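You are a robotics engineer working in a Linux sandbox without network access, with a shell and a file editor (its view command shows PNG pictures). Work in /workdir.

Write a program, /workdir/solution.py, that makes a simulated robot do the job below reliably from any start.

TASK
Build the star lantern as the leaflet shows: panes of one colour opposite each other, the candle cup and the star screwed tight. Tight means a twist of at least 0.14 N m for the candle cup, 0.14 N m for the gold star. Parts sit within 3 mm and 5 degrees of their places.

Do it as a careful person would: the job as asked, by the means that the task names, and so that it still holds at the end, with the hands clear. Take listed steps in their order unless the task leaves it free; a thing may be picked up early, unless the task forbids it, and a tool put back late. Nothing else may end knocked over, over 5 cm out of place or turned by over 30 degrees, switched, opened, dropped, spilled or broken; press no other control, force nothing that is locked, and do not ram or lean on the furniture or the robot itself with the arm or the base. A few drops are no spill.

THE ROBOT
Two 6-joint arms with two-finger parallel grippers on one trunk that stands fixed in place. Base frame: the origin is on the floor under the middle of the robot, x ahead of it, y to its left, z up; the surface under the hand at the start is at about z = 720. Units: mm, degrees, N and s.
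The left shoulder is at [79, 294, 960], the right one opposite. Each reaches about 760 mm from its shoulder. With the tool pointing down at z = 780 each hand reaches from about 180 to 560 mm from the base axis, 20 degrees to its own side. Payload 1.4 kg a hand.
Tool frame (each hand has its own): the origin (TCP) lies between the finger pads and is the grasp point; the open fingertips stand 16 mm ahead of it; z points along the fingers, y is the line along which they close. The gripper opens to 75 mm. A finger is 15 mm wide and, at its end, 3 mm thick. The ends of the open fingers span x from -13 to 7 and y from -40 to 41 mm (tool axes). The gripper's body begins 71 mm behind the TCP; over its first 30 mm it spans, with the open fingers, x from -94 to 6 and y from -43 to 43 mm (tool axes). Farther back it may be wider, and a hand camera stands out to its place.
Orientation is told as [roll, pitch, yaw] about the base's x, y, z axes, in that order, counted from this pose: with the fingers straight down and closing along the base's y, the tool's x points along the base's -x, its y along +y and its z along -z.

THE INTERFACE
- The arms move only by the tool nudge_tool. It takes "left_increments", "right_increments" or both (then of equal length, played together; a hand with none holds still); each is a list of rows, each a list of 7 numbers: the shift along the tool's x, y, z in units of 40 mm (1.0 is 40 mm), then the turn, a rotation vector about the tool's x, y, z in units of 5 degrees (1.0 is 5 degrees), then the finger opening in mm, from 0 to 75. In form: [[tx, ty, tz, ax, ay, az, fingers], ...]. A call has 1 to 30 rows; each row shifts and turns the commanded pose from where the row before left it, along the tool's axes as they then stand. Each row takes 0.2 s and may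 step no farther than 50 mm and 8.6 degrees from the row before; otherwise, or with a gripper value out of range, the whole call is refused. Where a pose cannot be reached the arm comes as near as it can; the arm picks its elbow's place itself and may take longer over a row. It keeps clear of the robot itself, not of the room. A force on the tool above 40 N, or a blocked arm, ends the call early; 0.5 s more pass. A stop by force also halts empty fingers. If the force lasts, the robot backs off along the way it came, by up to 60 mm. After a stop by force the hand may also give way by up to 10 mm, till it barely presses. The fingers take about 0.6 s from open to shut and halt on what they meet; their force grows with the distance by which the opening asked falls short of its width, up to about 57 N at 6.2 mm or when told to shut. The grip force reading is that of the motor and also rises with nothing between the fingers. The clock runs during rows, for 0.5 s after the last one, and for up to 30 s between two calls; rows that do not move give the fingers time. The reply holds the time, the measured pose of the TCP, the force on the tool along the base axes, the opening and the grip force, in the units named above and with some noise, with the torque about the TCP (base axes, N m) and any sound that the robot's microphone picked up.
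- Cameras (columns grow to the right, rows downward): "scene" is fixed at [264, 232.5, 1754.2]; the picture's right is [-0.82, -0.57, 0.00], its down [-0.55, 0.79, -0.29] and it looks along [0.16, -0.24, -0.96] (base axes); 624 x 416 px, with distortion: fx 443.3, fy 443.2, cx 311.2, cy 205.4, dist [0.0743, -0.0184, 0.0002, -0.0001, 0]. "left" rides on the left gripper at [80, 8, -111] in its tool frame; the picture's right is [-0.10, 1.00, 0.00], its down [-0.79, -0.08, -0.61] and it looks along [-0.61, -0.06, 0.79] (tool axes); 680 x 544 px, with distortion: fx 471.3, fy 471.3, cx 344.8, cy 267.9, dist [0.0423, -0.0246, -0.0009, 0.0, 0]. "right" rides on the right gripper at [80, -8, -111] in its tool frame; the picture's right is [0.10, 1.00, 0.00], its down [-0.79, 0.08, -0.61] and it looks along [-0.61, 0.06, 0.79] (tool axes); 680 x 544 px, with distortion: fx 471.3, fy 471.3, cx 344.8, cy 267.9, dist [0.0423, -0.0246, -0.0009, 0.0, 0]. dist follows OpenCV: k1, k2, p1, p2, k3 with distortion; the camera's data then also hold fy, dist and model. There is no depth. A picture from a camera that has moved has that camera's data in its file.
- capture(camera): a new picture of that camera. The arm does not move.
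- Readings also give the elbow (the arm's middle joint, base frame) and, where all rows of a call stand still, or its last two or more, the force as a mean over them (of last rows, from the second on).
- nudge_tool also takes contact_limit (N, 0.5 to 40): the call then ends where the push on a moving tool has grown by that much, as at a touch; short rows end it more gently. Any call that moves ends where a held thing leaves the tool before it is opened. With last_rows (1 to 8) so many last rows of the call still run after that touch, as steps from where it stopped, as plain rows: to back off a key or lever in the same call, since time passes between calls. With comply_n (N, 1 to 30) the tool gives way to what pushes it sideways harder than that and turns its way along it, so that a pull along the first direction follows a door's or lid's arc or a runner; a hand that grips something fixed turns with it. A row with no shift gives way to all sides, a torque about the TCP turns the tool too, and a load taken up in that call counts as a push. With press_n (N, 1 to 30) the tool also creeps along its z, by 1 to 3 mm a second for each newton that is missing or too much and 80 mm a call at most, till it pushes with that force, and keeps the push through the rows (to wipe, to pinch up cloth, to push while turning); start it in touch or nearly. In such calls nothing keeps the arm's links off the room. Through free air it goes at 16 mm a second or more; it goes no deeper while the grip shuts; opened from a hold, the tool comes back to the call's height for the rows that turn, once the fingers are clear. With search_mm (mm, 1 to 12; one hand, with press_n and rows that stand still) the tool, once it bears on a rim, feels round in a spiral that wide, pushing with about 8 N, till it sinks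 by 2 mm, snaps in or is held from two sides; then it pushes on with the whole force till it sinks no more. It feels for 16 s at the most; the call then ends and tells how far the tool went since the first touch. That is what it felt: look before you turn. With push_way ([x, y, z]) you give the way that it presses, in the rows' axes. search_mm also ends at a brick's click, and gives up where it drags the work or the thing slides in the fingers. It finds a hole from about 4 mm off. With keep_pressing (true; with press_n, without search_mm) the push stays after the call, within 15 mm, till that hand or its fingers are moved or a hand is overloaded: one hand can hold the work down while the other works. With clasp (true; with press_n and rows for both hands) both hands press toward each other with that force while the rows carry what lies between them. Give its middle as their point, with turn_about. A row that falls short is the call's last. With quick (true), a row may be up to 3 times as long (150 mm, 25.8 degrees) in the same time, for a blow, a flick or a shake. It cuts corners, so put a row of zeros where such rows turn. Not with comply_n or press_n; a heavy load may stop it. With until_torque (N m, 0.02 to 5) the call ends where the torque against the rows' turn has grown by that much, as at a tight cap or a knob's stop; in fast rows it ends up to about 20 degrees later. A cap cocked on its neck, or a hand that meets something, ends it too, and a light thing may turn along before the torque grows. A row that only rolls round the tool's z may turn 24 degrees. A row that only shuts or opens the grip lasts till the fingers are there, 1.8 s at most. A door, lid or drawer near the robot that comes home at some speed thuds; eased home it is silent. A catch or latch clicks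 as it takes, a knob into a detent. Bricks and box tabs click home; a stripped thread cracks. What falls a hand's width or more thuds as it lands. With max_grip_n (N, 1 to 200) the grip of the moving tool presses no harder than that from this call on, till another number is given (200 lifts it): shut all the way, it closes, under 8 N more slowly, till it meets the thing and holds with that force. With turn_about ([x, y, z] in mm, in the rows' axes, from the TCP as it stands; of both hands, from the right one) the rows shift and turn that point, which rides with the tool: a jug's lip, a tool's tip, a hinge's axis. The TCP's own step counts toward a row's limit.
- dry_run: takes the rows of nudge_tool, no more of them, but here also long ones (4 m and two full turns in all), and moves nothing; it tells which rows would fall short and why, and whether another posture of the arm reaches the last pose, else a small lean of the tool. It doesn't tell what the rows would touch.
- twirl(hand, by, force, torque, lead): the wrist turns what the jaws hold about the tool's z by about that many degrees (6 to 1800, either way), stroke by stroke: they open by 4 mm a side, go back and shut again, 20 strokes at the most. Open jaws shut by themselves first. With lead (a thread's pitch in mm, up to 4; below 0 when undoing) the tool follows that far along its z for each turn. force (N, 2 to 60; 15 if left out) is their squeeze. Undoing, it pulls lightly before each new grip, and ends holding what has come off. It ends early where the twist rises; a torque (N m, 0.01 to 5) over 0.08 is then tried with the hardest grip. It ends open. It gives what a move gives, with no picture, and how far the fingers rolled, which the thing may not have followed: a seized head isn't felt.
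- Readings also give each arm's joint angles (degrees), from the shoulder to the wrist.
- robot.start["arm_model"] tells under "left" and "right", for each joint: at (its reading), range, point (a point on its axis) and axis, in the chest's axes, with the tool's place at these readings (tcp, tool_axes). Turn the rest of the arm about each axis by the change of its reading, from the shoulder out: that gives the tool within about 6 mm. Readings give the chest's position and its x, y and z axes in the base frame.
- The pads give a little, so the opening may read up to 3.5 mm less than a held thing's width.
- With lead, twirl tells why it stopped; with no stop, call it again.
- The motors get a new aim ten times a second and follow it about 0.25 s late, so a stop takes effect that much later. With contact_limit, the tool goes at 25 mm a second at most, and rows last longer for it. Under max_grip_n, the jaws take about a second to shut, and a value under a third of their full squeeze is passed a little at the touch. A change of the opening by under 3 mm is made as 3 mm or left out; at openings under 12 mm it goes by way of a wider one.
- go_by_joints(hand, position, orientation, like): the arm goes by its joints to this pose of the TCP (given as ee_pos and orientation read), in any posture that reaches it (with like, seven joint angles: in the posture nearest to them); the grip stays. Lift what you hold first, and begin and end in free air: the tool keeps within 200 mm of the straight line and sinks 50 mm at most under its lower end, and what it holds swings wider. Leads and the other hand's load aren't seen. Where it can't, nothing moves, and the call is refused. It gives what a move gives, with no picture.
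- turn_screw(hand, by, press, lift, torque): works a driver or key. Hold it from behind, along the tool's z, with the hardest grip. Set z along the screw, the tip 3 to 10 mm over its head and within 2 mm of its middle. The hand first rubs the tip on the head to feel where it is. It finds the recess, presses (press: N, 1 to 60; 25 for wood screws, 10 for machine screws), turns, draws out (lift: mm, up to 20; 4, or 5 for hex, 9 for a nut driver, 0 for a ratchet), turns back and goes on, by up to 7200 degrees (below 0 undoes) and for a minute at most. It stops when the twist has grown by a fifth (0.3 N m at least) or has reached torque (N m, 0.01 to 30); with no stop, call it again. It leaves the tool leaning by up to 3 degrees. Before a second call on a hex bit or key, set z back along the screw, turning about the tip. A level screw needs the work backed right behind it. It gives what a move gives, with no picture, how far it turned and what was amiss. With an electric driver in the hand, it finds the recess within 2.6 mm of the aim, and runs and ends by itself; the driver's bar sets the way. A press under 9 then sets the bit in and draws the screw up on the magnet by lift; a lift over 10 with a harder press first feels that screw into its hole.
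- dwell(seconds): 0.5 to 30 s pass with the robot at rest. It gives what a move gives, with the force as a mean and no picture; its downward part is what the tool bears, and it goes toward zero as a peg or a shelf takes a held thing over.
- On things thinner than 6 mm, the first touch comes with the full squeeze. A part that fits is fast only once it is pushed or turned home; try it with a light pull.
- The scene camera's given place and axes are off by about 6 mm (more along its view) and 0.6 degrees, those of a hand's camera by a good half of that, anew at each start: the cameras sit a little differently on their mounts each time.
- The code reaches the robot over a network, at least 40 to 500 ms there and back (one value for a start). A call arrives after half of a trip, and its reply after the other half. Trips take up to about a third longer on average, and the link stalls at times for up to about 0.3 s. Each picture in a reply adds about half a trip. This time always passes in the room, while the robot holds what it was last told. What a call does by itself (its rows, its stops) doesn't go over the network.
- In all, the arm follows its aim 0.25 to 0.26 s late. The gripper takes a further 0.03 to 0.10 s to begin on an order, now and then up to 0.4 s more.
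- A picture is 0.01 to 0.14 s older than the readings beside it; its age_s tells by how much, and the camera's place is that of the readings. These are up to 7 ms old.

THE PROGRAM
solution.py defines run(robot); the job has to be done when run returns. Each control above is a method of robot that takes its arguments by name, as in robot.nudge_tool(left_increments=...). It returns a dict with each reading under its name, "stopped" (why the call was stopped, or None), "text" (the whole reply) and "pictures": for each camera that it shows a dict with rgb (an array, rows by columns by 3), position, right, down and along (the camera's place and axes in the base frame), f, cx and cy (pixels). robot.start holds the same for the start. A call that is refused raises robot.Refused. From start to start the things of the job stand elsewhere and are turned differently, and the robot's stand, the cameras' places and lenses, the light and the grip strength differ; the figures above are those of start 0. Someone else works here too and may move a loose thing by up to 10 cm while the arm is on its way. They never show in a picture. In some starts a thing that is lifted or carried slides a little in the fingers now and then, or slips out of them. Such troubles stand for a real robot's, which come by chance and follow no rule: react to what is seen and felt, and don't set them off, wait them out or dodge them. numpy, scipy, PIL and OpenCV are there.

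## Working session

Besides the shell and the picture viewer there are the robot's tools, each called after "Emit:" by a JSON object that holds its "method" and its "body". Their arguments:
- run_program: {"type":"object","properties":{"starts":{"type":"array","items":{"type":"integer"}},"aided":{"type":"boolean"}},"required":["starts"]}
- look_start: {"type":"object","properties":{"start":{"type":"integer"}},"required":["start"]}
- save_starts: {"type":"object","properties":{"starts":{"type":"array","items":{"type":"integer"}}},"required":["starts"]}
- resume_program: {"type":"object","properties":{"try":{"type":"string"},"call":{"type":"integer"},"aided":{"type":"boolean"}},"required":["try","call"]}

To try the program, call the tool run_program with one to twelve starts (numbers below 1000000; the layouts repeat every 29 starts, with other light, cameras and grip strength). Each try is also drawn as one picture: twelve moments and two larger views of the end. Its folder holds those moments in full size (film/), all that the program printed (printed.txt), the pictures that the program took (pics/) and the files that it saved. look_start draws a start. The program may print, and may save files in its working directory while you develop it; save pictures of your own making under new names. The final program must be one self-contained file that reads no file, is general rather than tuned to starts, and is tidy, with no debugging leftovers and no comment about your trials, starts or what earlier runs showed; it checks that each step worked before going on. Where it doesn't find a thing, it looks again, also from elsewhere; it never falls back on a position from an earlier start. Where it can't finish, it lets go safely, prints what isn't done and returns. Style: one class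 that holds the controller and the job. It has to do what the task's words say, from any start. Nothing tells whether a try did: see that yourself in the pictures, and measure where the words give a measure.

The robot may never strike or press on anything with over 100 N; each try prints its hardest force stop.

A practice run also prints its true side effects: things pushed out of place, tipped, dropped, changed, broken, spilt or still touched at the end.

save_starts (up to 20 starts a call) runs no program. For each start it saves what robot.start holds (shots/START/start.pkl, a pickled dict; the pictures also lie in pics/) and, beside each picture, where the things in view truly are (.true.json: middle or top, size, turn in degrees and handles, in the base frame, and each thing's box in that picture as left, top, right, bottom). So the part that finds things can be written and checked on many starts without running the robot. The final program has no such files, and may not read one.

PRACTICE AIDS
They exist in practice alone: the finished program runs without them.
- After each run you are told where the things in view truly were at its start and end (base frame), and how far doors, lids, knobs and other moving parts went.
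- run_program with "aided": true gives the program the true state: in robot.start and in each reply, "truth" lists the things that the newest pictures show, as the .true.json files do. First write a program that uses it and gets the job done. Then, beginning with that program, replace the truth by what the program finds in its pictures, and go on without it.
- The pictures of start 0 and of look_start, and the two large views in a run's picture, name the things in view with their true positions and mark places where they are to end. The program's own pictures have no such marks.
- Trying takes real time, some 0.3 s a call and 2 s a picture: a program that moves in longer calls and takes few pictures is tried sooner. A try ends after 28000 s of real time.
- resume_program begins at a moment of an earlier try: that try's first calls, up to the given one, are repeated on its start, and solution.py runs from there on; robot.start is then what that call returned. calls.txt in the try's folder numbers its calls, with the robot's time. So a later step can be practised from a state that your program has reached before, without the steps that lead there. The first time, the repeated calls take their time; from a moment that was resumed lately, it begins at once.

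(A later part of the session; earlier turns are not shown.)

```bash
cd /workdir; cat src/b_kin.py src/b_arm.py src/b_plan.py
```

```text
    # ---------------------------------------------------------------- kinematics
    # Joint angles are counted alike for both arms: azimuth, three pitches, wrist yaw and wrist roll.

    @staticmethod
    def links(arm, joints):
        """The frames at shoulder, elbow, wrist pitch, wrist centre and tool, for any number of postures."""
        angles = np.radians(joints)
        frames, here = [], pose(arm.foot)
        for angle, (a, b), offset in zip(np.moveaxis(angles, -1, 0), HINGES, LINKS):
            step = np.tile(np.eye(4), np.shape(angle) + (1, 1))
            step[..., a, a] = step[..., b, b] = np.cos(angle)
            step[..., b, a], step[..., a, b], step[..., :3, 3] = np.sin(angle), -np.sin(angle), offset
            here = here @ step
            frames.append(here)
        return np.array(frames[1:5] + [here @ FLANGE])

    def forward(self, arm, joints):
        return self.links(arm, joints)[-1]

    @staticmethod
    def backward(arm, tools):
        """The joint angles of tool poses; NaN where they are out of reach."""
        wrist = tools @ inverse(FLANGE)
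        x, y, z = np.moveaxis(wrist[..., :3, 3] - arm.foot, -1, 0)
        azimuth = np.arctan2(y, x)
        cos, sin = np.cos(azimuth)[..., None], np.sin(azimuth)[..., None]
        out, side = cos * wrist[..., 0, :3] + sin * wrist[..., 1, :3], cos * wrist[..., 1, :3] - sin * wrist[..., 0, :3]
        pitch = np.arctan2(out[..., 2], wrist[..., 2, 2])
        out, up = np.hypot(x, y) - LINKS[1][0] - LINKS[4][2] * np.sin(pitch), z - LINKS[4][2] * np.cos(pitch)
        upper, fore = LINKS[2][2], np.linalg.norm(LINKS[3])
        bend = (out ** 2 + up ** 2 - upper ** 2 - fore ** 2) / (2 * upper * fore)
        bend = np.arccos(np.where(np.abs(bend) < 1, bend, np.nan))
        shoulder = np.arctan2(out, up) - np.arctan2(fore * np.sin(bend), upper + fore * np.cos(bend))
        elbow = bend - np.arctan2(LINKS[3][0], LINKS[3][2])
        wrist_pitch = (pitch - shoulder - elbow + 1.5 * np.pi) % (2 * np.pi) - 1.5 * np.pi
        return np.degrees(np.stack([azimuth, shoulder, elbow, wrist_pitch, -np.arcsin(np.clip(side[..., 2], -1, 1)),
                                    np.arctan2(side[..., 0], side[..., 1])], -1))

    def jacobian(self, arm, joints, point):
        """How a point that rides on the tool shifts and turns per degree of each joint."""
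        shoulder, elbow, pitch, centre, tool = self.links(arm, joints)
        axes = np.array([Z, shoulder[:3, 1], elbow[:3, 1], pitch[:3, 1], centre[:3, 0], centre[:3, 2]])
        origins = np.array([arm.foot, shoulder[:3, 3], elbow[:3, 3], pitch[:3, 3], centre[:3, 3], centre[:3, 3]])
        return np.c_[np.radians(np.cross(axes, point - origins)), axes].T

    # ---------------------------------------------------------------- where the arms truly are

    def loads(self, arm, joints):
        """The hand's weight on each joint, scaled to about one."""
        frames = self.links(arm, joints)
        middle = frames[4] @ (-35, 0, -110, 1)
        levers = [np.cross(frames[n, ..., :3, axis], (middle - frames[n, ..., 3])[..., :3])[..., 2] / -scale
                  for n, axis, scale in ((0, 1, 450), (1, 1, 300), (2, 1, 120), (3, 0, 70), (3, 2, 12))]
        return np.stack([0 * levers[0]] + levers, -1)

    def skew(self, arm, joints):
        """By how much the joints truly stand off their readings, as far as the pictures have shown."""
        load = self.loads(arm, joints)
        _, offset, sag, play, free = arm.errors.reshape(5, 6)
        return offset + sag * load + play * np.tanh(5 * load) + free

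    @staticmethod
    def stand(arm):
        return moved(pose(arm.foot), arm.errors[:6]) @ pose(-arm.foot)

    def true_links(self, arm, joints=None):
        joints = arm.joints if joints is None else joints
        return self.stand(arm) @ self.links(arm, joints + self.skew(arm, joints))

    def tool(self, arm, joints=None):
        return self.true_links(arm, joints)[-1]

    def reach(self, arm, tools):
        """The joint readings at which the true tool has these poses; NaN where it cannot."""
        true = self.backward(arm, inverse(self.stand(arm)) @ tools)
        joints, near = true.copy(), ((true > LOWEST - 8) & (true < HIGHEST + 8)).all(-1)
        joints[near] -= self.skew(arm, true[near] - self.skew(arm, true[near]))
        return np.where(((joints > LOWEST) & (joints < HIGHEST)).all(-1, keepdims=True), joints, np.nan)

    def error_map(self, arm, point):
        """How each of the arm's errors shifts and turns a point that rides on the tool."""
        jacobian, load = self.jacobian(arm, arm.joints, point), self.loads(arm, arm.joints)
        stand = np.eye(6)
        stand[:3, 3:] = np.radians(np.cross(np.eye(3), point - arm.foot)).T
        return np.c_[stand, jacobian, jacobian * load, jacobian * np.tanh(5 * load), jacobian]

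    def learn(self, arm, view):
        """Takes a hand camera's fitted pose into the estimate of its arm's errors."""
        gain = arm.doubt @ self.error_map(arm, view.guess[:3, 3]).T @ np.linalg.inv(view.spread)
        arm.errors = arm.errors + gain @ difference(view.pose, view.guess)
        kept = np.linalg.inv(np.linalg.inv(view.spread) + np.linalg.inv(9 * view.doubt))
        arm.doubt = arm.doubt - gain @ (view.spread - kept) @ gain.T
        self.carry_along(arm)

    def carry_along(self, arm):
        if arm.held:
            arm.held.pose = self.tool(arm) @ arm.grasp

    def read(self, reply):
        """Takes over the readings of a reply. The tool's pose refines the coarser joint readings.

        A link trails its motor by its backlash, but a brisk step throws it ahead.
        """
        self.reply = reply
        for arm in self.arms:
            read = np.array(reply[arm.name + '_joint angles'])[[0, 1, 3, 4, 5, 6]]
            joints = (read - (0, 0, 90, 90, 90, 0)) * (-arm.side, 1, 1, 1, arm.side, arm.side)
            axes = Rotation.from_euler('xyz', reply[arm.name + '_orientation'], degrees=True).as_matrix() @ DOWN
            tool, scale = pose(reply[arm.name + '_ee_pos'], axes), np.array([3, 3, 3, 1, 1, 1.0])
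            jacobian = self.jacobian(arm, joints, tool[:3, 3]) / scale[:, None]
            miss = difference(tool, self.forward(arm, joints)) / scale
            joints = joints + np.linalg.solve(jacobian.T @ jacobian + np.eye(6), jacobian.T @ miss)
            step, arm.motors = joints - arm.motors, joints
            joints = np.where(np.abs(step) > THROW, joints + np.sign(step) * BACKLASH,
                              np.clip(arm.joints, joints - BACKLASH, joints + BACKLASH))
            fade = np.r_[np.ones(24), np.exp(-np.abs(joints - arm.joints) / 8)]
            arm.errors = arm.errors * fade
            arm.doubt = arm.doubt * np.outer(fade, fade) + np.diag((1 - fade ** 2) * ARM_DOUBT ** 2)
            arm.joints, arm.width = joints, reply[arm.name + '_gripper_width']
            self.carry_along(arm)

    # ---------------------------------------------------------------- moving against joint friction

    def band(self, arm, joints):
        """How far each joint's aim has to lie off the middle of its friction band to keep it moving."""
        return arm.wear * (FRICTION + LOAD_FRICTION * np.abs(self.loads(arm, joints)))

    def resting(self, arm, joints):
        """The aim that keeps joints in the middle of their friction band, under the weight of the hand and its part."""
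        aim = joints - SAG * self.loads(arm, joints) - arm.bias
        if arm.held:
            middle = placed(self.forward(arm, joints) @ arm.grasp, arm.held.shape.middle * Z)
            aim = aim + self.lean(arm, joints, HANDLING[arm.held.kind].weight * Z, middle)
        return aim

    def anchor(self, arm):
        """Gives the arm an absolute aim where it stands, as the sum of many steps does not stay true."""
        for rise in (0, 2):
            arm.aimed = np.clip(self.resting(arm, arm.joints) - (0, rise, 0, 0, 0, 0), LOWEST, HIGHEST)
            tool = self.forward(arm, arm.aimed)
            angles = Rotation.from_matrix(tool[:3, :3] @ DOWN).as_euler('xyz', degrees=True)
            try:
                self.read(self.robot.go_by_joints(hand=arm.name, position=tool[:3, 3].tolist(), orientation=angles.tolist()))
                arm.adrift = False
                return
            except self.robot.Refused:
                continue
        arm.aimed, arm.adrift = arm.joints, True

    def play(self, arm, aims, **options):
        """Sends joint aims, one a row. Tells whether they all ran."""
        rows = []
        for aim in aims:
            for count in range(1, 9):
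                tools = self.forward(arm, np.linspace(arm.aimed, aim, count + 1))
                steps = np.array([difference(step, np.eye(4)) for step in inverse(tools[:-1]) @ tools[1:]])
                if (np.linalg.norm(steps.reshape(-1, 2, 3), axis=2) < (49, 8.4)).all():
                    break
            rows += [[*(step[:3] / 40).tolist(), *(step[3:] / 5).tolist(), float(arm.opening)] for step in steps]
            arm.aimed = aim
        for chunk in np.array_split(rows, -(-len(rows) // 30)):
            self.read(self.robot.nudge_tool(**{arm.name + '_increments': chunk.tolist()}, max_grip_n=arm.squeeze, **options))
            if self.reply['stopped']:
                arm.stop = self.reply['stopped']
                self.anchor(arm)
                return False
        return True

    def lean(self, arm, joints, force, point):
        """How far the aims must lie beyond the joints for a point on the tool to bear on something with a force."""
        return np.degrees(self.jacobian(arm, joints, point)[:3].T @ force) / STIFFNESS

    def follow(self, arm, path, speed=1.0, learn=True, push=None, **options):
        """Runs along a joint path, with each joint's aim ahead of it by its friction, or keeping up a push."""
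        path = np.array(path)
        tools, turns = self.forward(arm, path), np.diff(path, axis=0)
        lengths = np.maximum(np.linalg.norm(np.diff(tools[:, :3, 3], axis=0), axis=1) / 28, np.abs(turns).max(1) / 5)
        marks = np.r_[0, np.cumsum(lengths + 1e-6)]
        share = np.linspace(0, 1, int(1.4 * marks[-1] / speed) + 3)
        share = marks[-1] * share ** 2 * (3 - 2 * share)
        postures = np.array([np.interp(share, marks, column) for column in path.T]).T
        ways, steps = np.zeros(6), np.diff(postures, axis=0)
        aims = []
        for posture, step in zip(postures[1:], steps):
            ways = np.where(np.abs(step) > 0.15 / len(steps), np.sign(step), ways)
            lean = self.lean(arm, posture, *push) if push else 0
            aims.append(self.resting(arm, posture) + ways * self.band(arm, posture) + lean)
        done = self.play(arm, aims + [aims[-1], aims[-1] if push else self.resting(arm, path[-1])], **options)
        if done and learn:
            short = (path[-1] - arm.joints) * ways * (np.abs(steps[-3:].sum(0)) > 0.4) / self.band(arm, path[-1])
            arm.wear = np.clip(arm.wear + np.clip(0.15 * short, -0.05, 0.05), 0.6, 1.6)
        return done

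    def trim(self, arm, goal, point, weights, tries=10):
        """Taps single joints with short pulses until the weighted miss of a point on the tool is below one."""
        choices = np.array(list(itertools.product((0, 1), repeat=6)), float)[1:]
        jacobian = weights @ self.jacobian(arm, goal, point)
        effect, band = (jacobian ** 2).sum(0), self.band(arm, goal)
        for attempt in range(tries):
            miss = jacobian @ (goal - arm.joints)
            if miss @ miss < 1 + 0.2 * max(attempt - 3, 0):
                return True
            used = jacobian * choices[:, None]
            normal = used.transpose(0, 2, 1) @ used + np.diag(0.1 * effect + 1e-3)
            steps = np.linalg.solve(normal, (miss @ used)[..., None])[..., 0]
            scatter = choices * band * 0.1 + 0.3 * np.abs(steps)
            step = steps[(((miss - steps @ jacobian.T) ** 2).sum(1) + scatter ** 2 @ effect).argmin()]
            ways, before = np.sign(step), arm.joints
            side = (ways > 0).astype(int), np.arange(6)
            pulse = self.resting(arm, before) + ways * arm.kick[side] * band + 1.2 * step
            if not self.play(arm, [pulse, pulse, self.resting(arm, before + step)]):
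                return False
            gone = (arm.joints - before) * ways
            change = 0.5 * (np.abs(step) - gone) / band + 0.07 * (gone < 0.04)
            arm.kick[side] += np.abs(ways) * np.clip(change, -0.25, 0.25)
            arm.kick = np.clip(arm.kick, 0.5, 2.2)
            strayed = (gone <= 0) & (np.abs(arm.joints - before) > 0.25)
            arm.bias = np.clip(arm.bias + strayed * np.sign(arm.joints - before) * 0.5 * band, -2 * band, 2 * band)
        return np.linalg.norm(jacobian @ (goal - arm.joints)) < 1

    def relax(self, arm):
        """Lets the arm rest where it stands, without pushing."""
        self.play(arm, [self.resting(arm, arm.joints)] * 2)

    def fingers(self, arm, opening, squeeze=None):
        """Sets the opening, or shuts the fingers with a given force."""
        arm.opening, arm.squeeze = min(opening, 75), squeeze or arm.squeeze
        self.play(arm, [arm.aimed] * (3 if opening == 0 else 1))

    # ---------------------------------------------------------------- keeping clear

    def arm_bodies(self, arm, blur, joints=None, opening=None):
        frames = self.true_links(arm, joints)
        half = (arm.width if opening is None else opening) / 2
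        return ([Record(shape=form, pose=frames[n], blur=blur) for n, form in LINK_SHAPES.items()]
                + [Record(shape=form, pose=frames[4] @ pose(sign * half * Y), blur=blur / 2)
                   for sign, form in FINGERS.items()])

    def other(self, arm):
        return self.arms[arm is self.arms[0]]

    def obstacles(self, arm, ignore=(), partner=True):
        """The solids that an arm has to avoid."""
        surroundings = [Record(shape=SURROUNDINGS, pose=self.board.pose)]
        return self.known([arm.held, *ignore]) + surroundings + (self.arm_bodies(self.other(arm), 12) if partner else [])

    @staticmethod
    def room(points, radii, bodies):
        """For each row of balls, the least distance to each of the bodies' solids, up to 30."""
        planes, boxes = solids_of(bodies)
        grown = np.concatenate([np.full(len(body.shape.boxes), getattr(body, 'blur', 0)) for body in bodies])[:, None]
        low, high = (boxes.min(1) - grown).astype(np.float32), (boxes.max(1) + grown).astype(np.float32)
        near = np.flatnonzero((low < points.max((0, 1)) + 70).all(1) & (high > points.min((0, 1)) - 70).all(1))
        rough = points.astype(np.float32)[..., None]
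        apart = sum(np.maximum(np.maximum(low[near, n] - rough[:, :, n], rough[:, :, n] - high[near, n]), 0) ** 2
                    for n in range(3))
        row, ball, solid = np.nonzero(apart < ((radii + 30) ** 2)[:, None])
        boxed, solid = np.sqrt(apart[row, ball, solid]), near[solid]
        beyond = (np.einsum('nkd,nd->nk', planes[solid, :, :3], points[row, ball]) - planes[solid, :, 3]).max(1, initial=-99)
        least = np.full((len(points), len(planes)), 30.0)
        np.minimum.at(least, (row, solid), np.where(boxed > 0, np.maximum(beyond, boxed), beyond) - radii[ball])
        return least

    def gaps(self, arm, postures, bodies, opening=None, load=None):
        """How far the arm, with its load (points in the tool's frame), stays from each solid and from the trunk."""
        finger = FINGER_BALLS + (0, (arm.width if opening is None else opening) / 2, 0, 0)
        groups = [*LINK_BALLS.items(), (4, finger), (4, finger * (1, -1, 1, 1))]
        if load is not None:
            groups.append((4, np.c_[load, np.zeros(len(load))]))
        radii, least = np.concatenate([balls[:, 3] for _, balls in groups]), []
        for chunk in np.array_split(postures, len(postures) // 40 + 1):
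            frames = self.true_links(arm, chunk)
            points = np.concatenate([balls[:, :3] @ frames[n, :, :3, :3].transpose(0, 2, 1) + frames[n, :, None, :3, 3]
                                     for n, balls in groups], 1)
            trunk = (np.hypot(points[..., 0], np.maximum(np.abs(points[..., 1]) - 330, 0)) - radii - 150
                     + np.maximum(points[..., 2] - radii - 1020, 0))
            least.append(np.c_[self.room(points, radii, bodies), trunk.min(1)])
        return np.concatenate(least)

    def clearance(self, arm, postures, bodies, opening=None, load=None):
        return self.gaps(arm, postures, bodies, opening, load).min(1)

    @staticmethod
    def load_of(arm):
        return placed(arm.grasp, arm.held.shape.cloud) if arm.held else None

    def route(self, arm, goal, margin=16):
        """A joint path to a posture that keeps clear of everything, or None."""
        bodies, load = self.obstacles(arm), self.load_of(arm)
        ends = np.array([arm.joints, goal])
        at_ends, weights = self.gaps(arm, ends, bodies, load=load), np.array([9, 9, 7, 4, 3, 2])
        if at_ends[1].min() < -2:
            return None
        at_ends = np.minimum(at_ends, at_ends.min(1, keepdims=True).clip(7))

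        def free(postures):
            away = np.linalg.norm((postures[:, None] - ends) * weights, axis=2)
            needed = np.minimum(margin, (at_ends - 1.5 + 0.15 * away[..., None]).min(1))
            fine = (self.gaps(arm, postures, bodies, load=load) >= needed).all(1)
            if arm.held:
                fine &= self.over_table(self.tool(arm, postures)[:, :3, 3]) | (away.min(1) < 80)
            return fine

        nodes, known, upward = ends, {}, np.array([0, -1, 0.25, 0.6, 0, 0])
        risen = self.reach(arm, np.concatenate([lifted(self.tool(arm, ends), height) for height in (40, 90, 150, 220)]))
        for scatter in (0, 0.15, 0.5, 1, 1, 1.5, 2):
            if scatter:
                first, second = (self.random.choice(nodes[:20], 30) for _ in range(2))
                extra = first + self.random.random((30, 1)) * (second - first) + self.random.uniform(0, 20, (30, 1)) * upward
                extra = extra + scatter * self.random.normal(0, (8, 6, 10, 12, 12, 12), (30, 6))
            else:
                extra = np.concatenate([ends + rise * upward for rise in (7, 14, 22, 32)] + [risen[self.leeway(risen) > 0]])
            extra = np.clip(extra, LOWEST, HIGHEST)
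            nodes = np.r_[nodes, extra[free(extra)]]
            costs = np.linalg.norm((nodes[:, None] - nodes) * weights, axis=2) + 40
            for _ in range(70):
                for pair, fine in known.items():
                    costs[pair] = costs[pair[::-1]] = costs[pair] * fine
                before, chain = dijkstra(costs, indices=1, return_predecessors=True)[1], [0]
                while before[chain[-1]] >= 0:
                    chain.append(before[chain[-1]])
                if len(chain) == 1:
                    break
                for a, b in zip(chain, chain[1:]):
                    if (a, b) not in known:
                        known[a, b] = free(np.linspace(nodes[a], nodes[b], int(costs[a, b] / 18) + 1)).all()
                    if not known[a, b]:
                        break
                else:
                    return nodes[chain]
        return None

    def over_table(self, points):
        local = placed(inverse(self.board.pose), points)
        return (local[..., 0] > -262) & (np.abs(local[..., 1]) < 470)

    def travel(self, arm, goal, path=None):
        """Takes the arm to a posture through free air. If the other arm is in the way, that one gives way."""
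        other = self.other(arm)
        if np.isnan(goal).any():
            raise Setback(f'a goal of the {arm.name} arm is out of reach')
        if self.clearance(arm, goal[None], self.arm_bodies(other, 12), load=self.load_of(arm))[0] < 15:
            self.travel(other, other.home)
        for _ in range(3):
            self.anchor(arm)
            path = self.route(arm, goal) if path is None else path
            if path is None and not other.held and np.abs(other.joints - other.home).max() > 5:
                self.travel(other, other.home)
                path = self.route(arm, goal)
            path = self.route(arm, goal, margin=7) if path is None else path
            if path is None:
                raise Setback(f'no free way for the {arm.name} arm')
            done = self.follow(arm, np.concatenate([np.linspace(a, b, 8) for a, b in zip(path, path[1:])]))
            self.check_hold(arm)
            if done and not arm.adrift and np.abs(arm.joints - goal).max() < 3:
                return
            path = None
        raise Setback(f'the {arm.name} arm does not get to its goal')

    @staticmethod
    def leeway(postures):
        """How many degrees the joints have to their limits; negative out of reach."""
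        return np.nan_to_num(np.minimum(postures - LOWEST, HIGHEST - postures).min(-1), nan=-1)

    def straight(self, arm, start, end, count=8):
        """The postures along a straight move of the tool; NaN where it leaves the reach."""
        change = difference(end, start)
        return self.reach(arm, np.array([moved(start, share * change) for share in np.linspace(0, 1, count)]))

    def slide(self, arm, goal, speed=0.4, push=None):
        """Moves the tool straight to a pose, as far as it can reach."""
        path = self.straight(arm, self.tool(arm), goal, 12)
        path = [arm.joints, *path[1:][np.isfinite(path[1:]).all(1)]]
        done = len(path) > 1 and self.follow(arm, path, speed, False, push)
        self.check_hold(arm)
        return done
```

```bash
cd /workdir; cat src/c_vision.py
```

```text
    # ---------------------------------------------------------------- fitting models to pictures

    @staticmethod
    def view_of(picture, name):
        left, _, right = np.linalg.svd(np.array([picture['right'], picture['down'], picture['along']]).T)
        image = np.asarray(picture['rgb'], np.float32)
        return Record(name=name, image=image, size=np.array(image.shape[1::-1]), maps=None, screens=[],
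                      focal=np.array([picture['f'], picture.get('fy', picture['f'])]),
                      centre=np.array([picture['cx'], picture['cy']]),
                      dist=np.array(picture.get('dist', [0.0] * 5), float),
                      pose=pose(picture['position'], left @ right))

    @staticmethod
    def project(view, points):
        local = (points - view.pose[:3, 3]) @ view.pose[:3, :3]
        depth = np.maximum(local[..., 2], 1.0)
        x, y = local[..., 0] / depth, local[..., 1] / depth
        k1, k2, p1, p2 = view.dist[:4]
        r2 = np.minimum(x * x + y * y, 2.0)
        gain = 1 + r2 * (k1 + r2 * k2)
        return np.stack([x * gain + 2 * p1 * x * y + p2 * (r2 + 2 * x * x),
                         y * gain + 2 * p2 * x * y + p1 * (r2 + 2 * y * y)], -1) * view.focal + view.centre

    @staticmethod
    def at_height(view, pixels, height):
        """Where the rays through some pixels meet a level plane."""
        lens = np.c_[np.r_[np.diag(view.focal), [[0, 0]]], np.r_[view.centre, 1]]
        flat = cv2.undistortPoints(np.array(pixels, float).reshape(-1, 1, 2), lens, view.dist).reshape(-1, 2)
        rays = np.c_[flat, np.ones(len(flat))] @ view.pose[:3, :3].T
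        return view.pose[:3, 3] + rays * (height - view.pose[2, 3]) / np.minimum(rays[:, 2:], -1e-3)

    def visible(self, view, points, bodies):
        """Which points lie in the picture with no body in front of them."""
        eye, along = view.pose[:3, 3], view.pose[:3, 2]
        pixels = self.project(view, points)
        shown = ((points - eye) @ along > 20) & (pixels > 4).all(1) & (pixels < view.size - 5).all(1)
        planes, boxes = solids_of([*view.screens, *bodies])
        corners, depths = self.project(view, boxes), (boxes - eye) @ along
        margin = np.where(depths.min(1) < 10, 1e6, 8 * view.focal[0] / depths.min(1).clip(10))[:, None]
        low, high = corners.min(1) - margin, corners.max(1) + margin
        u, v = pixels[:, :1], pixels[:, 1:]
        point, solid = np.nonzero((u > low[:, 0]) & (u < high[:, 0]) & (v > low[:, 1]) & (v < high[:, 1])
                                  & shown[:, None] & (depths.max(1) > 0))
        room = (planes[..., 3] - 0.4 - planes[..., :3] @ eye)[solid]
        rate = np.einsum('nkd,nd->nk', planes[solid, :, :3], points[point] - eye) + 1e-9
        reach = room / rate
        hidden = np.where(rate < 0, reach, 0).max(1, initial=0) < np.where(rate > 0, reach, 1).min(1, initial=1)
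        shown[point[hidden]] = False
        return shown

    @staticmethod
    def edge_marks(view, body, spacing):
        """Points along a body's edges, with the edges' directions, in the body's frame."""
        eye = placed(inverse(body.pose), view.pose[:3, 3])
        edges = [body.shape.edges]
        for radius, foot, top in body.shape.rods:
            sides = np.arctan2(eye[1], eye[0]) + np.array([-1, 1]) * np.arccos(radius / max(np.hypot(*eye[:2]), radius))
            edges.append([[(radius * np.cos(a), radius * np.sin(a), z) for z in (foot, top)] for a in sides])
        edges = np.concatenate(edges)
        along, sight = edges[:, 1] - edges[:, 0], edges.mean(1) - eye
        across = along - unit(sight) * (along * unit(sight)).sum(1, keepdims=True)
        length = np.linalg.norm(across, axis=1) / np.linalg.norm(sight, axis=1) * view.focal[0]
        counts = np.clip(np.round(length / spacing), 1, 60).astype(int)
        index = np.repeat(np.arange(len(edges)), counts)
        share = (np.arange(len(index)) - np.repeat(np.cumsum(counts) - counts, counts) + 0.7) / (counts[index] + 0.4)
        return edges[index, 0] + share[:, None] * along[index], unit(along)[index]

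    def outlines(self, view, bodies, others, spacing=5.0):
        """For each body, those of its edge marks that the view can see."""
        marks = [self.edge_marks(view, body, spacing) for body in bodies]
        points = np.concatenate([placed(body.pose, mark[0]) for body, mark in zip(bodies, marks)])
        shown = np.split(self.visible(view, points, [*bodies, *others]), np.cumsum([len(mark[0]) for mark in marks]))
        return [(mark[0][seen], mark[1][seen]) for mark, seen in zip(marks, shown)]

    def traced(self, view, body, marks):
        """World points, pixels and picture normals of a body's outline at its present pose."""
        points = placed(body.pose, marks[0])
        pixels = self.project(view, points)
        tangents = unit(self.project(view, placed(body.pose, marks[0] + marks[1])) - pixels)
        return points, pixels, tangents[:, ::-1] * [-1, 1]

    @staticmethod
    def nearest_edges(view, pixels, normals, width):
        """How far along each normal the likeliest picture edge lies, and how distinct it is."""
        steps = np.arange(-int(5 * width) - 5, int(5 * width) + 6) / 2
        tangents = normals[:, ::-1] * [-1, 1]
        profile = 0
        for side in (-1.5, 0, 1.5):
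            grid = (pixels + side * tangents)[:, None] + steps[:, None] * normals[:, None]
            profile = profile + cv2.remap(view.image, grid.astype(np.float32), None, cv2.INTER_LINEAR,
                                          borderMode=cv2.BORDER_REPLICATE) / 3
        slope = np.linalg.norm(profile[:, 4:] - profile[:, :-4], axis=2)
        before, here, after = slope[:, :-2], slope[:, 1:-1], slope[:, 2:]
        contrast = here / (np.linalg.norm(profile[:, 3:-3], axis=2) + 60) * ((here > before) & (here >= after))
        best = (np.minimum(contrast, 0.2) * np.exp(-0.5 * (steps[3:-3] / width) ** 2)).argmax(1)
        pick = np.arange(len(best)), best
        fraction = (before - after)[pick] / np.minimum((before - 2 * here + after)[pick], -1e-6)
        return steps[3:-3][best] + 0.25 * np.clip(fraction, -1, 1), np.clip((contrast[pick] - 0.015) / 0.06, 0, 1)

    def solve(self, matches, free, width, rounds=2):
        """Moves the free cameras and bodies so that matched points land on their picture edges."""
        slots = {id(item): slice(6 * n, 6 * n + 6) for n, item in enumerate(free)}
        for _ in range(rounds):
            normal, pull = np.zeros((6 * len(free),) * 2), np.zeros(6 * len(free))
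            for item in free:
                slot, firmness = slots[id(item)], np.linalg.inv(item.spread)
                normal[slot, slot], pull[slot] = firmness, firmness @ difference(item.guess, item.pose)
            for view, body, own, goals, normals, weights in matches:
                points = placed(body.pose, own)
                misses = ((goals - self.project(view, points)) * normals).sum(1)
                local = (points - view.pose[:3, 3]) @ view.pose[:3, :3]
                slope = np.c_[normals, -(normals * local[:, :2]).sum(1) / local[:, 2]] * view.focal[0] / local[:, 2:]
                slope = slope @ view.pose[:3, :3].T
                jacobian = np.zeros((len(own), len(pull)))
                for item, sign in ((view, -1), (body, 1), (getattr(body, 'carrier', None), 1)):
                    if id(item) in slots:
                        lever = np.radians(np.cross(points - item.pose[:3, 3], slope))
                        jacobian[:, slots[id(item)]] = sign * np.c_[slope, lever]
                weights = weights / (1 + (2 * misses / width) ** 2) / max(width, 1)
                normal += jacobian.T @ (jacobian * weights[:, None])
                pull += jacobian.T @ (misses * weights)
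            doubt = np.linalg.inv(normal)
            for item in free:
                slot, before = slots[id(item)], item.pose
                item.pose, item.doubt = moved(item.pose, (doubt @ pull)[slot]), doubt[slot, slot]
                for rider in getattr(item, 'riders', ()):
                    rider.pose, rider.guess = item.pose @ inverse(before) @ np.array([rider.pose, rider.guess])

    def matched(self, view, body, marks, width):
        """Pairs a body's marks with the picture edges within about some width."""
        _, pixels, normals = self.traced(view, body, marks)
        offsets, weights = self.nearest_edges(view, pixels, normals, width)
        return view, body, marks[0], pixels + offsets[:, None] * normals, normals, weights

    def fit(self, views, bodies, free, others=(), widths=(3, 2, 1.4, 1, 0.8)):
        """Refines poses by their edges. Each view and body is told how many marks it has and what share fits."""
        pairs = [(view, body) for view in views for body in bodies]
        for number, width in enumerate(widths):
            if number in (0, 2):
                marks = [mark for view in views for mark in self.outlines(view, bodies, others)]
            matches = [self.matched(view, body, mark, width) for (view, body), mark in zip(pairs, marks) if len(mark[0])]
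            self.solve(matches, free, width)
        for item in [*views, *bodies]:
            item.marks = item.hits = 0
        for view, body, own, goals, normals, weights in matches:
            misses = ((goals - self.project(view, placed(body.pose, own))) * normals).sum(1)
            for item in (view, body):
                item.marks += len(own)
                item.hits += (weights * np.exp(-(misses / 0.9) ** 2)).sum()
        for item in [*views, *bodies]:
            item.score = item.hits / (item.marks + 5)

    @staticmethod
    def edge_maps(view):
        """For eight directions, how near each pixel is to an edge of that direction."""
        if view.maps is None:
            view.scale = 1 if view.name == 'scene' else 2
            image = cv2.GaussianBlur(view.image, (0, 0), 0.5 * view.scale + 0.1)
            light = np.linalg.norm(image, axis=2) + 60
            across, down = cv2.Sobel(image, -1, 1, 0) / 8, cv2.Sobel(image, -1, 0, 1) / 8
            xx, yy, xy = [(a * b).sum(2) / light ** 2 for a, b in ((across, across), (down, down), (across, down))]
            size = np.sqrt(xx + yy)
            ridge = size > 0.7 * cv2.dilate(size, np.ones((3, 3), np.uint8))
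            strength = np.clip((size - 0.006) / 0.025, 0, 1) * ridge
            angle = np.arctan2(2 * xy, xx - yy) * 4 / np.pi
            maps = []
            for direction in range(8):
                layer = strength * np.clip(2.4 - 2 * np.abs((angle - direction + 4) % 8 - 4), 0, 1)
                layer = cv2.dilate(layer, np.ones((2 * view.scale - 1,) * 2, np.uint8))[::view.scale, ::view.scale]
                layer = cv2.GaussianBlur(layer, (0, 0), 0.7)
                maps.append(layer - 0.5 * cv2.blur(layer, (13, 13)))
            view.maps = np.array(maps, np.float32)
        return view.maps

    def search(self, view, bodies, item, starts, radius, others=(), keep=1, fixed=True):
        """Slides the outline over the picture from each starting pose of a camera or body. Gives the best poses."""
        maps = self.edge_maps(view)
        span = int(np.ceil(radius / view.scale))
        windows = sliding_window_view(np.pad(maps, ((0, 0), (span, span), (span, span))), (2 * span + 1,) * 2, (1, 2))
        penalty = 1 - 0.2 * (np.hypot(*np.mgrid[-span:span + 1, -span:span + 1]) / span) ** 2
        origin, guess, found, marks = item.pose, item.guess, [], None
        for start in starts:
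            item.pose = start
            if marks is None or item is not view:
                marks = self.outlines(view, bodies, others, 3.0 * view.scale)
                stride = 1 + sum(len(mark[0]) for mark in marks) // 400
                marks = [(points[::stride], along[::stride]) for points, along in marks]
            traces = [self.traced(view, body, mark) for body, mark in zip(bodies, marks)]
            pixels, normals = (np.concatenate([trace[n] for trace in traces]) for n in (1, 2))
            if len(pixels) < 8:
                continue
            cells = np.clip(np.round(pixels / view.scale).astype(int), 0, np.array(maps.shape[:0:-1]) - 1)
            directions = np.round(np.arctan2(normals[:, 1], normals[:, 0]) * 8 / np.pi).astype(int) % 8
            total = sum(windows[d, y, x] for d, (x, y) in zip(directions, cells)) * penalty / (len(cells) + 10)
            for _ in range(keep):
                _, best, _, cell = cv2.minMaxLoc(total)
                found.append((best, start, marks, traces, (np.array(cell) - span) * view.scale))
                cv2.circle(total, cell, 2, -1.0, -1)
        poses = []
        for _, start, marks, traces, shift in sorted(found, key=lambda entry: -entry[0])[:keep]:
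            item.pose = start
            item.guess = guess if fixed else start
            self.solve([(view, body, mark[0], trace[1] + shift, np.tile(axis, (len(mark[0]), 1)), np.ones(len(mark[0])))
                        for body, mark, trace in zip(bodies, marks, traces) for axis in np.eye(2)], [item], 8 + radius / 4)
            poses.append(item.pose)
        item.pose = origin
        return poses

    def match(self, view, bodies, item, starts, radius, others=(), keep=3):
        """Searches for a camera's or body's pose in one picture, refines the candidates and keeps the best."""
        best = (0.0, 0, item.pose, item.spread)
        for candidate in self.search(view, bodies, item, starts, radius, others, keep):
            item.pose = candidate
            self.fit([view], bodies, [item], others, (7, 4.5, 3, 2, 1.3, 0.8))
            if item.score > best[0]:
                best = item.score, item.marks, item.pose, item.doubt
        item.score, item.marks, item.pose, item.doubt = best
        return item.score
```

```bash
cd /workdir; cat src/c_look.py src/d_survey.py
```

```text
    # ---------------------------------------------------------------- looking

    def known(self, but=()):
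        skipped = [id(body) for body in but]
        return [body for body in self.things if body.pose is not None and id(body) not in skipped]

    def resting_things(self, but=()):
        return self.known([arm.held for arm in self.arms] + list(but))

    def snap(self, name):
        return self.view_of(self.robot.capture(camera=name)['pictures'][name], name)

    def look_over(self):
        """A picture of the scene camera, whose pose is known once the board has been found."""
        view = self.snap('scene')
        view.screens = [body for arm in self.arms for body in self.arm_bodies(arm, 5)]
        view.pose = view.guess = self.scene_pose if self.board else view.pose
        view.spread, view.sure = spread(0.3, 0.02), True
        return view

    def find_mount(self, arm, view):
        """Finds how the camera sits on its hand from the outline of the open fingers."""
        given = inverse(self.forward(arm, arm.joints)) @ view.pose
        lines = [(FINGER_OUTLINE + (0, arm.width / 2, 0)) * (1, sign, 1) for sign in (-1, 1)]
        fingers = Record(shape=shape([edge for line in lines for edge in zip(line, line[1:])]), pose=np.eye(4))
        own = Record(**{**vars(view), 'pose': given, 'guess': given, 'spread': spread(2.5, 0.2),
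                        'screens': [Record(shape=PALM, pose=pose(-99 * Z))]})
        score = self.match(own, [fingers], own, [given @ pose(depth * Z) for depth in range(-6, 7, 2)], 26, keep=4)
        if score > arm.mount_score:
            arm.mount, arm.mount_score = own.pose if score > 0.6 else given, score
        arm.lens = {name: vars(view)[name] for name in ('size', 'focal', 'centre', 'dist')}

    def screen(self, arm, view):
        """Tells a hand camera's view what its own fingers and the other arm hide."""
        tool = view.pose @ inverse(arm.mount)
        view.screens = [Record(shape=PALM, pose=tool, blur=2), *self.arm_bodies(self.other(arm), 4)] + [
            Record(shape=form, pose=tool @ pose(sign * arm.width / 2 * Y), blur=1.5) for sign, form in FINGERS.items()]

    def tool_doubt(self, arm, point):
        errors = self.error_map(arm, point)
        return errors @ arm.doubt @ errors.T + spread(0.4, 0.08)

    def draws(self, item, count):
        """A body's or camera's guessed pose, and others scattered as widely as the guess is doubtful."""
        changes = self.random.multivariate_normal(np.zeros(6), item.spread, count)
        return [item.guess] + [moved(item.guess, change) for change in changes]

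    def place_view(self, view, marks):
        """Fits a hand camera's pose to some bodies. Tells how surprising the result is."""
        wide = np.sqrt(view.spread.diagonal()[3:].max())
        self.match(view, marks, view, self.draws(view, 4 + int(12 * wide)), 16 + 14 * wide, self.known(marks),
                   keep=2 + int(2 * wide))
        change = difference(view.pose, view.guess)
        surprise = change @ np.linalg.solve(view.spread, change)
        view.fair = view.score > (0.45 if view.marks > 150 else 0.55) and view.marks > 20 and surprise < 20 + view.marks / 6
        return surprise

    def look(self, arm, unsure=()):
        """A picture of a hand's camera, placed by the edges of the things at rest in it.

        Things whose place is unsure are only used if the others do not suffice.
        """
        view = self.snap(arm.name)
        if arm.mount_score < 0.8 and arm.width > 60 and not arm.held:
            self.find_mount(arm, view)
        view.pose = view.guess = self.tool(arm) @ arm.mount
        view.spread = self.tool_doubt(arm, view.pose[:3, 3])
        self.screen(arm, view)
        marks = [body for body in self.resting_things(unsure) if body.firm]
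        view.sure = self.place_view(view, marks) < 60 and view.score > 0.52 and view.marks > 120
        if view.sure:
            self.learn(arm, view)
            view.fair, view.guess, view.spread = True, view.pose, 9 * view.doubt + spread(0.3, 0.05)
        elif not view.fair and unsure:
            view.spread = 3 * view.spread
            self.place_view(view, marks + [body for body in unsure if body.pose is not None])
        if not view.fair:
            view.pose = view.guess
        self.screen(arm, view)
        return view

    def stations(self, arm, point, distances):
        """Free postures from which the arm's camera sees a point above its fingers."""
        spots = [placed(arm.mount, distance * unit(Z - 0.2 * Y)) for distance in distances]
        tools = np.array([held_at(point, yaw, tilt) @ pose(-spot) for spot in spots
                          for yaw in range(-120, 121, 15) for tilt in (-25, -10, 5, 20, 32, 44, 56)])
        postures = self.reach(arm, tools)
        postures, other = postures[self.leeway(postures) > 3], self.other(arm)
        bodies = self.obstacles(arm) + [body for posture in other.soon for body in self.arm_bodies(other, 12, posture)]
        return postures[self.clearance(arm, postures, bodies, 75) > 17] if len(postures) else postures

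    def insight(self, arm, posture, subjects):
        """How doubtful, measured by their slack, some bodies would remain after a picture from a posture."""
        view = Record(pose=self.tool(arm, posture) @ arm.mount, spread=spread(2, 0.5), **arm.lens)
        view.guess = view.pose
        self.screen(arm, view)
        bodies = subjects + self.known(subjects)
        matches = [(view, body, mark[0], *self.traced(view, body, mark)[1:], np.full(len(mark[0]), 0.5))
                   for body, mark in zip(bodies, self.outlines(view, bodies, [], 14)) if len(mark[0])]
        for body in subjects:
            body.guess = body.pose
        self.solve(matches, [view, *subjects], 1, rounds=1)
        return sum(np.log(self.vagueness(body) + 0.3) for body in subjects)

    def tolerance(self, body):
        """Turns a body's error in base axes into shares of its slack. A leaning pane may lean a little more or less."""
        if body.kind not in HANDLING:
            return np.eye(6)
        slack, across = np.array(HANDLING[body.kind].slack), unit(np.cross(Z, body.pose[:3, 0]))
        if body.kind != 'pane':
            return np.diag(1 / slack) @ self.in_axes(body.pose)
        slack[3] += 8 * abs(body.pose[2, 1])
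        return np.diag(1 / slack) @ self.in_axes(pose(axes=np.c_[np.cross(across, Z), across, Z]))

    def vagueness(self, body):
        return np.trace(self.tolerance(body) @ body.doubt @ self.tolerance(body).T)

    def watch(self, arm, point, subjects, distances=(170, 215, 270, 330), avoid=(), steep=0):
        """Takes an arm to where its camera will learn most about some bodies. Tells whether there was such a place."""
        postures = self.stations(arm, point, distances)
        if len(postures) < 12:
            postures = np.r_[postures, self.stations(arm, point, (390, 450))]
        for used in avoid:
            eyes = (self.tool(arm, postures) @ arm.mount)[:, :3, 3]
            postures = postures[unit(eyes - point) @ unit(used.pose[:3, 3] - point) < 0.93]
        postures = self.random.permutation(postures)[:70]
        costs = [self.insight(arm, posture, subjects) + np.abs(posture - arm.joints).max() / 400
                 + steep * unit(point - (self.tool(arm, posture) @ arm.mount)[:3, 3])[2] for posture in postures]
        for index in np.argsort(costs)[:4]:
            path = self.route(arm, postures[index])
            if path is not None:
                self.travel(arm, postures[index], path)
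                self.open_wide(arm)
                return True
        return False

    def tint(self, view, colour):
        """How well each pixel has a part's colour, judged against the grey of the board."""
        spots = placed(self.board.pose, np.mgrid[-200:120:20, -400:401:20, 0:1].reshape(3, -1).T)
        pixels = self.project(view, spots[self.visible(view, spots, self.known())]).round().astype(int)
        if len(pixels) > 15:
            self.greys[view.name] = np.median(view.image[pixels[:, 1], pixels[:, 0]], 0)
        grey = self.greys.get(view.name, np.full(3, 170, np.float32))
        red, green, blue = np.moveaxis(np.log(view.image / grey + 0.03), -1, 0)
        warm, yellow, lit = red - green, green - blue, ramp(np.maximum(red, green), -1.8, -1.2)
        return lit * {
            'brass': lambda: ramp(yellow, 0.42, 0.65) * ramp(warm, 0.8, 0.6) * ramp(warm, -0.05, 0.05),
            'wood': lambda: ramp(warm, 0.27, 0.35) * ramp(warm, 0.7, 0.6) * ramp(yellow, 0.15, 0.25) * ramp(yellow, 0.7, 0.55),
            'red': lambda: ramp(warm - yellow, 0.2, 0.4),
            'green': lambda: ramp(warm, -0.12, -0.25),
            'wax': lambda: ramp(blue, 0.05, 0.2) * ramp(yellow, 0.2, 0.1),
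            'post': lambda: ramp(yellow, 0.06, 0.12) * ramp(yellow, 0.3, 0.22) * ramp(warm, 0.22, 0.15) * ramp(red, -0.3, 0),
            'tin': lambda: ramp(warm, 0.02, 0.05) * ramp(warm, 0.3, 0.2) * ramp(yellow, 0.25, 0.15),
        }[colour]()

    def silhouette(self, view, bodies):
        mask = np.zeros(view.image.shape[:2], np.uint8)
        for body in bodies:
            for solid in body.shape.solids:
                corners = placed(body.pose, solid)
                if ((corners - view.pose[:3, 3]) @ view.pose[:3, 2]).max() > 10:
                    cv2.fillConvexPoly(mask, cv2.convexHull(self.project(view, corners).round().astype(np.int32)), 1)
        return mask

    def stands_out(self, view, body, tint, open_ground):
        """How much more of its colour there is within a body's silhouette than around it."""
        inside = self.silhouette(view, [body])
        width = 14 * view.focal[0] / np.linalg.norm(view.pose[:3, 3] - body.pose[:3, 3])
        around = cv2.dilate(inside, np.ones((2 * int(min(width, 30)) + 1,) * 2, np.uint8)) > inside
        inside, around = (inside > 0) & open_ground, around & open_ground
        return (tint[inside].sum() - 0.7 * tint[around].sum()) / (inside.sum() + 10)

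    def ground(self, point):
        """The height of the board or the table under a point."""
        x, y, _ = placed(inverse(self.board.pose), point)
        return self.board.pose[2, 3] - 9 * (not (-215 < x < 125 and abs(y) < 420))

    def ways_to_rest(self, part, point, step, safe=False):
        """The poses in which a part may stand or lie with its middle over a point; if safe, without rolling away."""
        way = HANDLING[part.kind]
        return [pose((*point[:2], self.ground(point) + height)) @ spun(yaw) @ spun(tip, X) @ spun(roll)
                @ pose(-part.shape.middle * Z) for tip, roll, height in way.stances + ([] if safe else way.falls)
                for yaw in range(0, 360 if tip % 180 else 360 // len(way.turns), step)]

    def by_colour(self, view, part, starts, radius, tint):
        """Slides a part's silhouette from each starting pose over a map of its colour. Gives the poses, best first."""
        span, found = int(radius), []
        tint = np.pad(tint.astype(np.float32) - 0.4, span)
        for start in starts:
            inside = self.silhouette(view, [Record(shape=part.shape, pose=start)])
            x, y, width, height = cv2.boundingRect(inside)
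            if width:
                _, best, _, cell = cv2.minMaxLoc(cv2.matchTemplate(
                    tint[y:y + height + 2 * span, x:x + width + 2 * span],
                    inside[y:y + height, x:x + width].astype(np.float32), cv2.TM_CCORR))
                middle = placed(start, part.shape.middle * Z)
                shifted = self.at_height(view, self.project(view, middle) + cell - span, middle[2])[0]
                found.append((best, pose(shifted - middle) @ start))
        return [entry[1] for entry in sorted(found, key=lambda entry: -entry[0])]

    def settle_on(self, view, part, starts, radius, tint, open_ground):
        """Fits a part at rest from several starting poses. Gives its merit by edges and colour, and its pose."""
        others, best, candidates = self.known([part]), (0, None), []
        if part.kind == 'star':
            part.spread = spread(5, 7)
            for part.guess in self.by_colour(view, part, starts, radius, tint * open_ground)[:8]:
                candidates += self.search(view, [part], part, self.draws(part, 10), radius / 8, others, 2)
        else:
            part.spread = spread((30, 30, 0.7), (0.4, 0.4, 30))
            for tipped in {round(start[2, 2], 2) for start in starts}:
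                alike = [start for start in starts if round(start[2, 2], 2) == tipped]
                candidates += self.search(view, [part], part, alike, radius, others, 2 + len(alike) // 12, fixed=False)
        for candidate in candidates:
            part.pose = part.guess = candidate
            self.fit([view], [part], [part], others)
            colour = 0.8 if part.kind == 'roof' else self.stands_out(view, part, tint, open_ground)
            merit = part.score * (0.5 + 0.6 * np.clip(colour, -0.3, 0.8))
            best = max(best, (merit, part.pose), key=lambda entry: entry[0])
        return best

    def find(self, view, part, near=None):
        """Looks for a loose part all over a picture: near patches of its colour, by its edges."""
        part.pose = None
        tint = self.tint(view, part.colour)
        alike = [body for body in self.known([self.board]) if body.colour == part.colour or body.kind == 'roof']
        open_ground = cv2.dilate(self.silhouette(view, alike), np.ones((3, 3), np.uint8)) == 0
        cells = np.mgrid[0:view.size[1]:3, 0:view.size[0]:3][::-1].reshape(2, -1).T
        spots = self.at_height(view, cells, self.board.pose[2, 3] + min(part.shape.middle, 20))
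        x, y, _ = placed(inverse(self.board.pose), spots).T
        usable = (x > -268) & (x < 125) & (np.abs(y) < 430)
        if near is not None:
            usable &= np.linalg.norm(spots - near, axis=1) < 45
        cells, spots = cells[usable], spots[usable]
        shown = self.visible(view, spots, [self.board])
        cells, spots = cells[shown], spots[shown]
        if len(spots) < 50:
            return False
        scales = view.focal[0] / np.linalg.norm(spots - view.pose[:3, 3], axis=1)
        sizes, best = np.ptp(part.shape.cloud, axis=0), (0, None)
        size, blur = sizes.max(), min(sizes[0] * np.median(scales) / 4, 15)
        strength = cv2.GaussianBlur(tint * open_ground, (0, 0), blur)
        strength = (strength - 0.7 * cv2.blur(strength, (int(10 * blur),) * 2))[cells[:, 1], cells[:, 0]]
        for _ in range(5):
            peak = strength.argmax()
            if strength[peak] < 0.03 or best[0] > 0.66:
                break
            starts, radius = self.ways_to_rest(part, spots[peak], 6 if size > 100 else 15), (0.3 * size + 18) * scales[peak]
            best = max(best, self.settle_on(view, part, starts, radius, tint, open_ground), key=lambda entry: entry[0])
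            strength = strength * (np.linalg.norm(spots - spots[peak], axis=1) > 0.4 * size + 12)
        part.merit, part.pose = best if best[0] > 0.36 else (0, None)
        return part.pose is not None

    def find_board(self, view):
        """Finds the board in the scene camera's picture, and corrects that camera by it."""
        board = Record(kind='board', shape=SHAPES['board'], spread=spread((200, 200, 1), (0.01, 0.01, 2)))
        base = shape(np.r_[SHAPES['board'].edges, SHAPES['base'].edges], [pillar(65, 0, 17.7)])
        both = Record(shape=base, pose=pose((600, 0, 729)), guess=pose((600, 0, 729)), spread=board.spread)
        starts = [pose((x, y, 729)) @ spun(yaw) for x in (480, 600, 720) for y in (-180, -60, 60, 180) for yaw in (-3, 0, 3)]
        self.match(view, [both], both, starts, 40)
        view.spread = spread(5, 0.4)
        self.fit([view], [both], [both, view])
        if both.score > 0.4:
            board.pose, self.scene_pose = both.pose, view.pose
            return board

    # ---------------------------------------------------------------- finding the parts

    def survey(self):
        """Finds the board and the parts, and lets each arm find out where it truly is."""
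        self.things, self.board = [], None
        for arm in self.arms:
            self.anchor(arm)
        board = self.find_board(self.look_over())
        if board is None:
            for arm in self.arms:
                self.follow(arm, [arm.joints, arm.home])
            board = self.find_board(self.look_over())
        if board is None:
            raise Setback('the board is not to be seen')
        self.board, self.base = self.add('board', board.pose), self.add('base', board.pose)
        self.posts = [self.add('post', board.pose @ socket) for socket in POST_RACK]
        self.panes = [self.add('pane', board.pose @ slot) for slot in PANE_RACK]
        self.go_home()
        view = self.look_over()
        self.frame, self.roof, self.candle, self.cup, self.star = loose = [
            self.add(kind) for kind in ('frame', 'roof', 'candle', 'cup', 'star')]
        for part in loose:
            self.find(view, part)
        self.tell_colours(view)
        for arm in self.arms:
            self.calibrate(arm)

    def calibrate(self, arm):
        """Looks at the board from several sides, until the arm's errors are known."""
        views = []
        for spot in [(0, 0, 0), (-90, 170 * arm.side, 0), (-40, 60 * arm.side, 0), (-60, 0, 0), (0, 0, 0)]:
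            if len(views) < 3 and self.watch(arm, placed(self.board.pose, spot), [self.base], (340, 400), views):
                view = self.look(arm, [self.star])
                views += [view] * int(view.sure)
        self.travel(arm, arm.home)

    def tell_colours(self, view):
        """Sorts the panes into the two reddest and the two greenest."""
        redness = self.tint(view, 'red') - self.tint(view, 'green')
        grid = np.mgrid[-40:41:5, -1.5:1.6:3, 10:125:5].reshape(3, -1).T

        def judged(pane):
            points = placed(pane.pose, grid)
            pixels = self.project(view, points[self.visible(view, points, self.known())]).round().astype(int)
            return redness[pixels[:, 1], pixels[:, 0]].sum() / (len(pixels) + 10)

        for pane, colour in zip(sorted(self.panes, key=judged), ('green', 'green', 'red', 'red')):
            pane.colour = colour

    def locate(self, part):
        """Looks for a part: from above with the arms out of the way, then with the hands' cameras."""
        self.go_home()
        for spot in [None, None, (-120, 0), (-120, -150), (-120, 150), (20, -250), (20, 250), (-230, -100), (-230, 100), (60, 0)]:
            if spot is None:
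                view = self.look_over()
            else:
                arm = self.arms[int(spot[1] <= 0)]
                if not self.watch(arm, placed(self.board.pose, (*spot, 0)), [], (300, 360), steep=3):
                    continue
                view = self.look(arm)
            if self.find(view, part) and self.inspect(part):
                return
        raise Setback(f'the {part.kind} is not to be found')

    def inspect(self, part):
        """Finds out from close by just how a part rests. Tells whether it is there."""
        believed, middle = part.pose, placed(part.pose, part.shape.middle * Z)
        for arm in sorted(self.arms, key=lambda arm: np.linalg.norm(arm.foot - middle)):
            part.pose, part.firm, part.spread = believed, False, spread(5, 10)
            if not arm.held and self.watch(arm, middle, [part], (215, 270, 330), steep=5):
                view = self.look(arm, [part])
                if part.kind != 'star' and self.confirm(view, part):
                    return True
                if self.find(view, part, middle) and self.confirm(view, part):
                    return True
        part.pose = None
        return False
```

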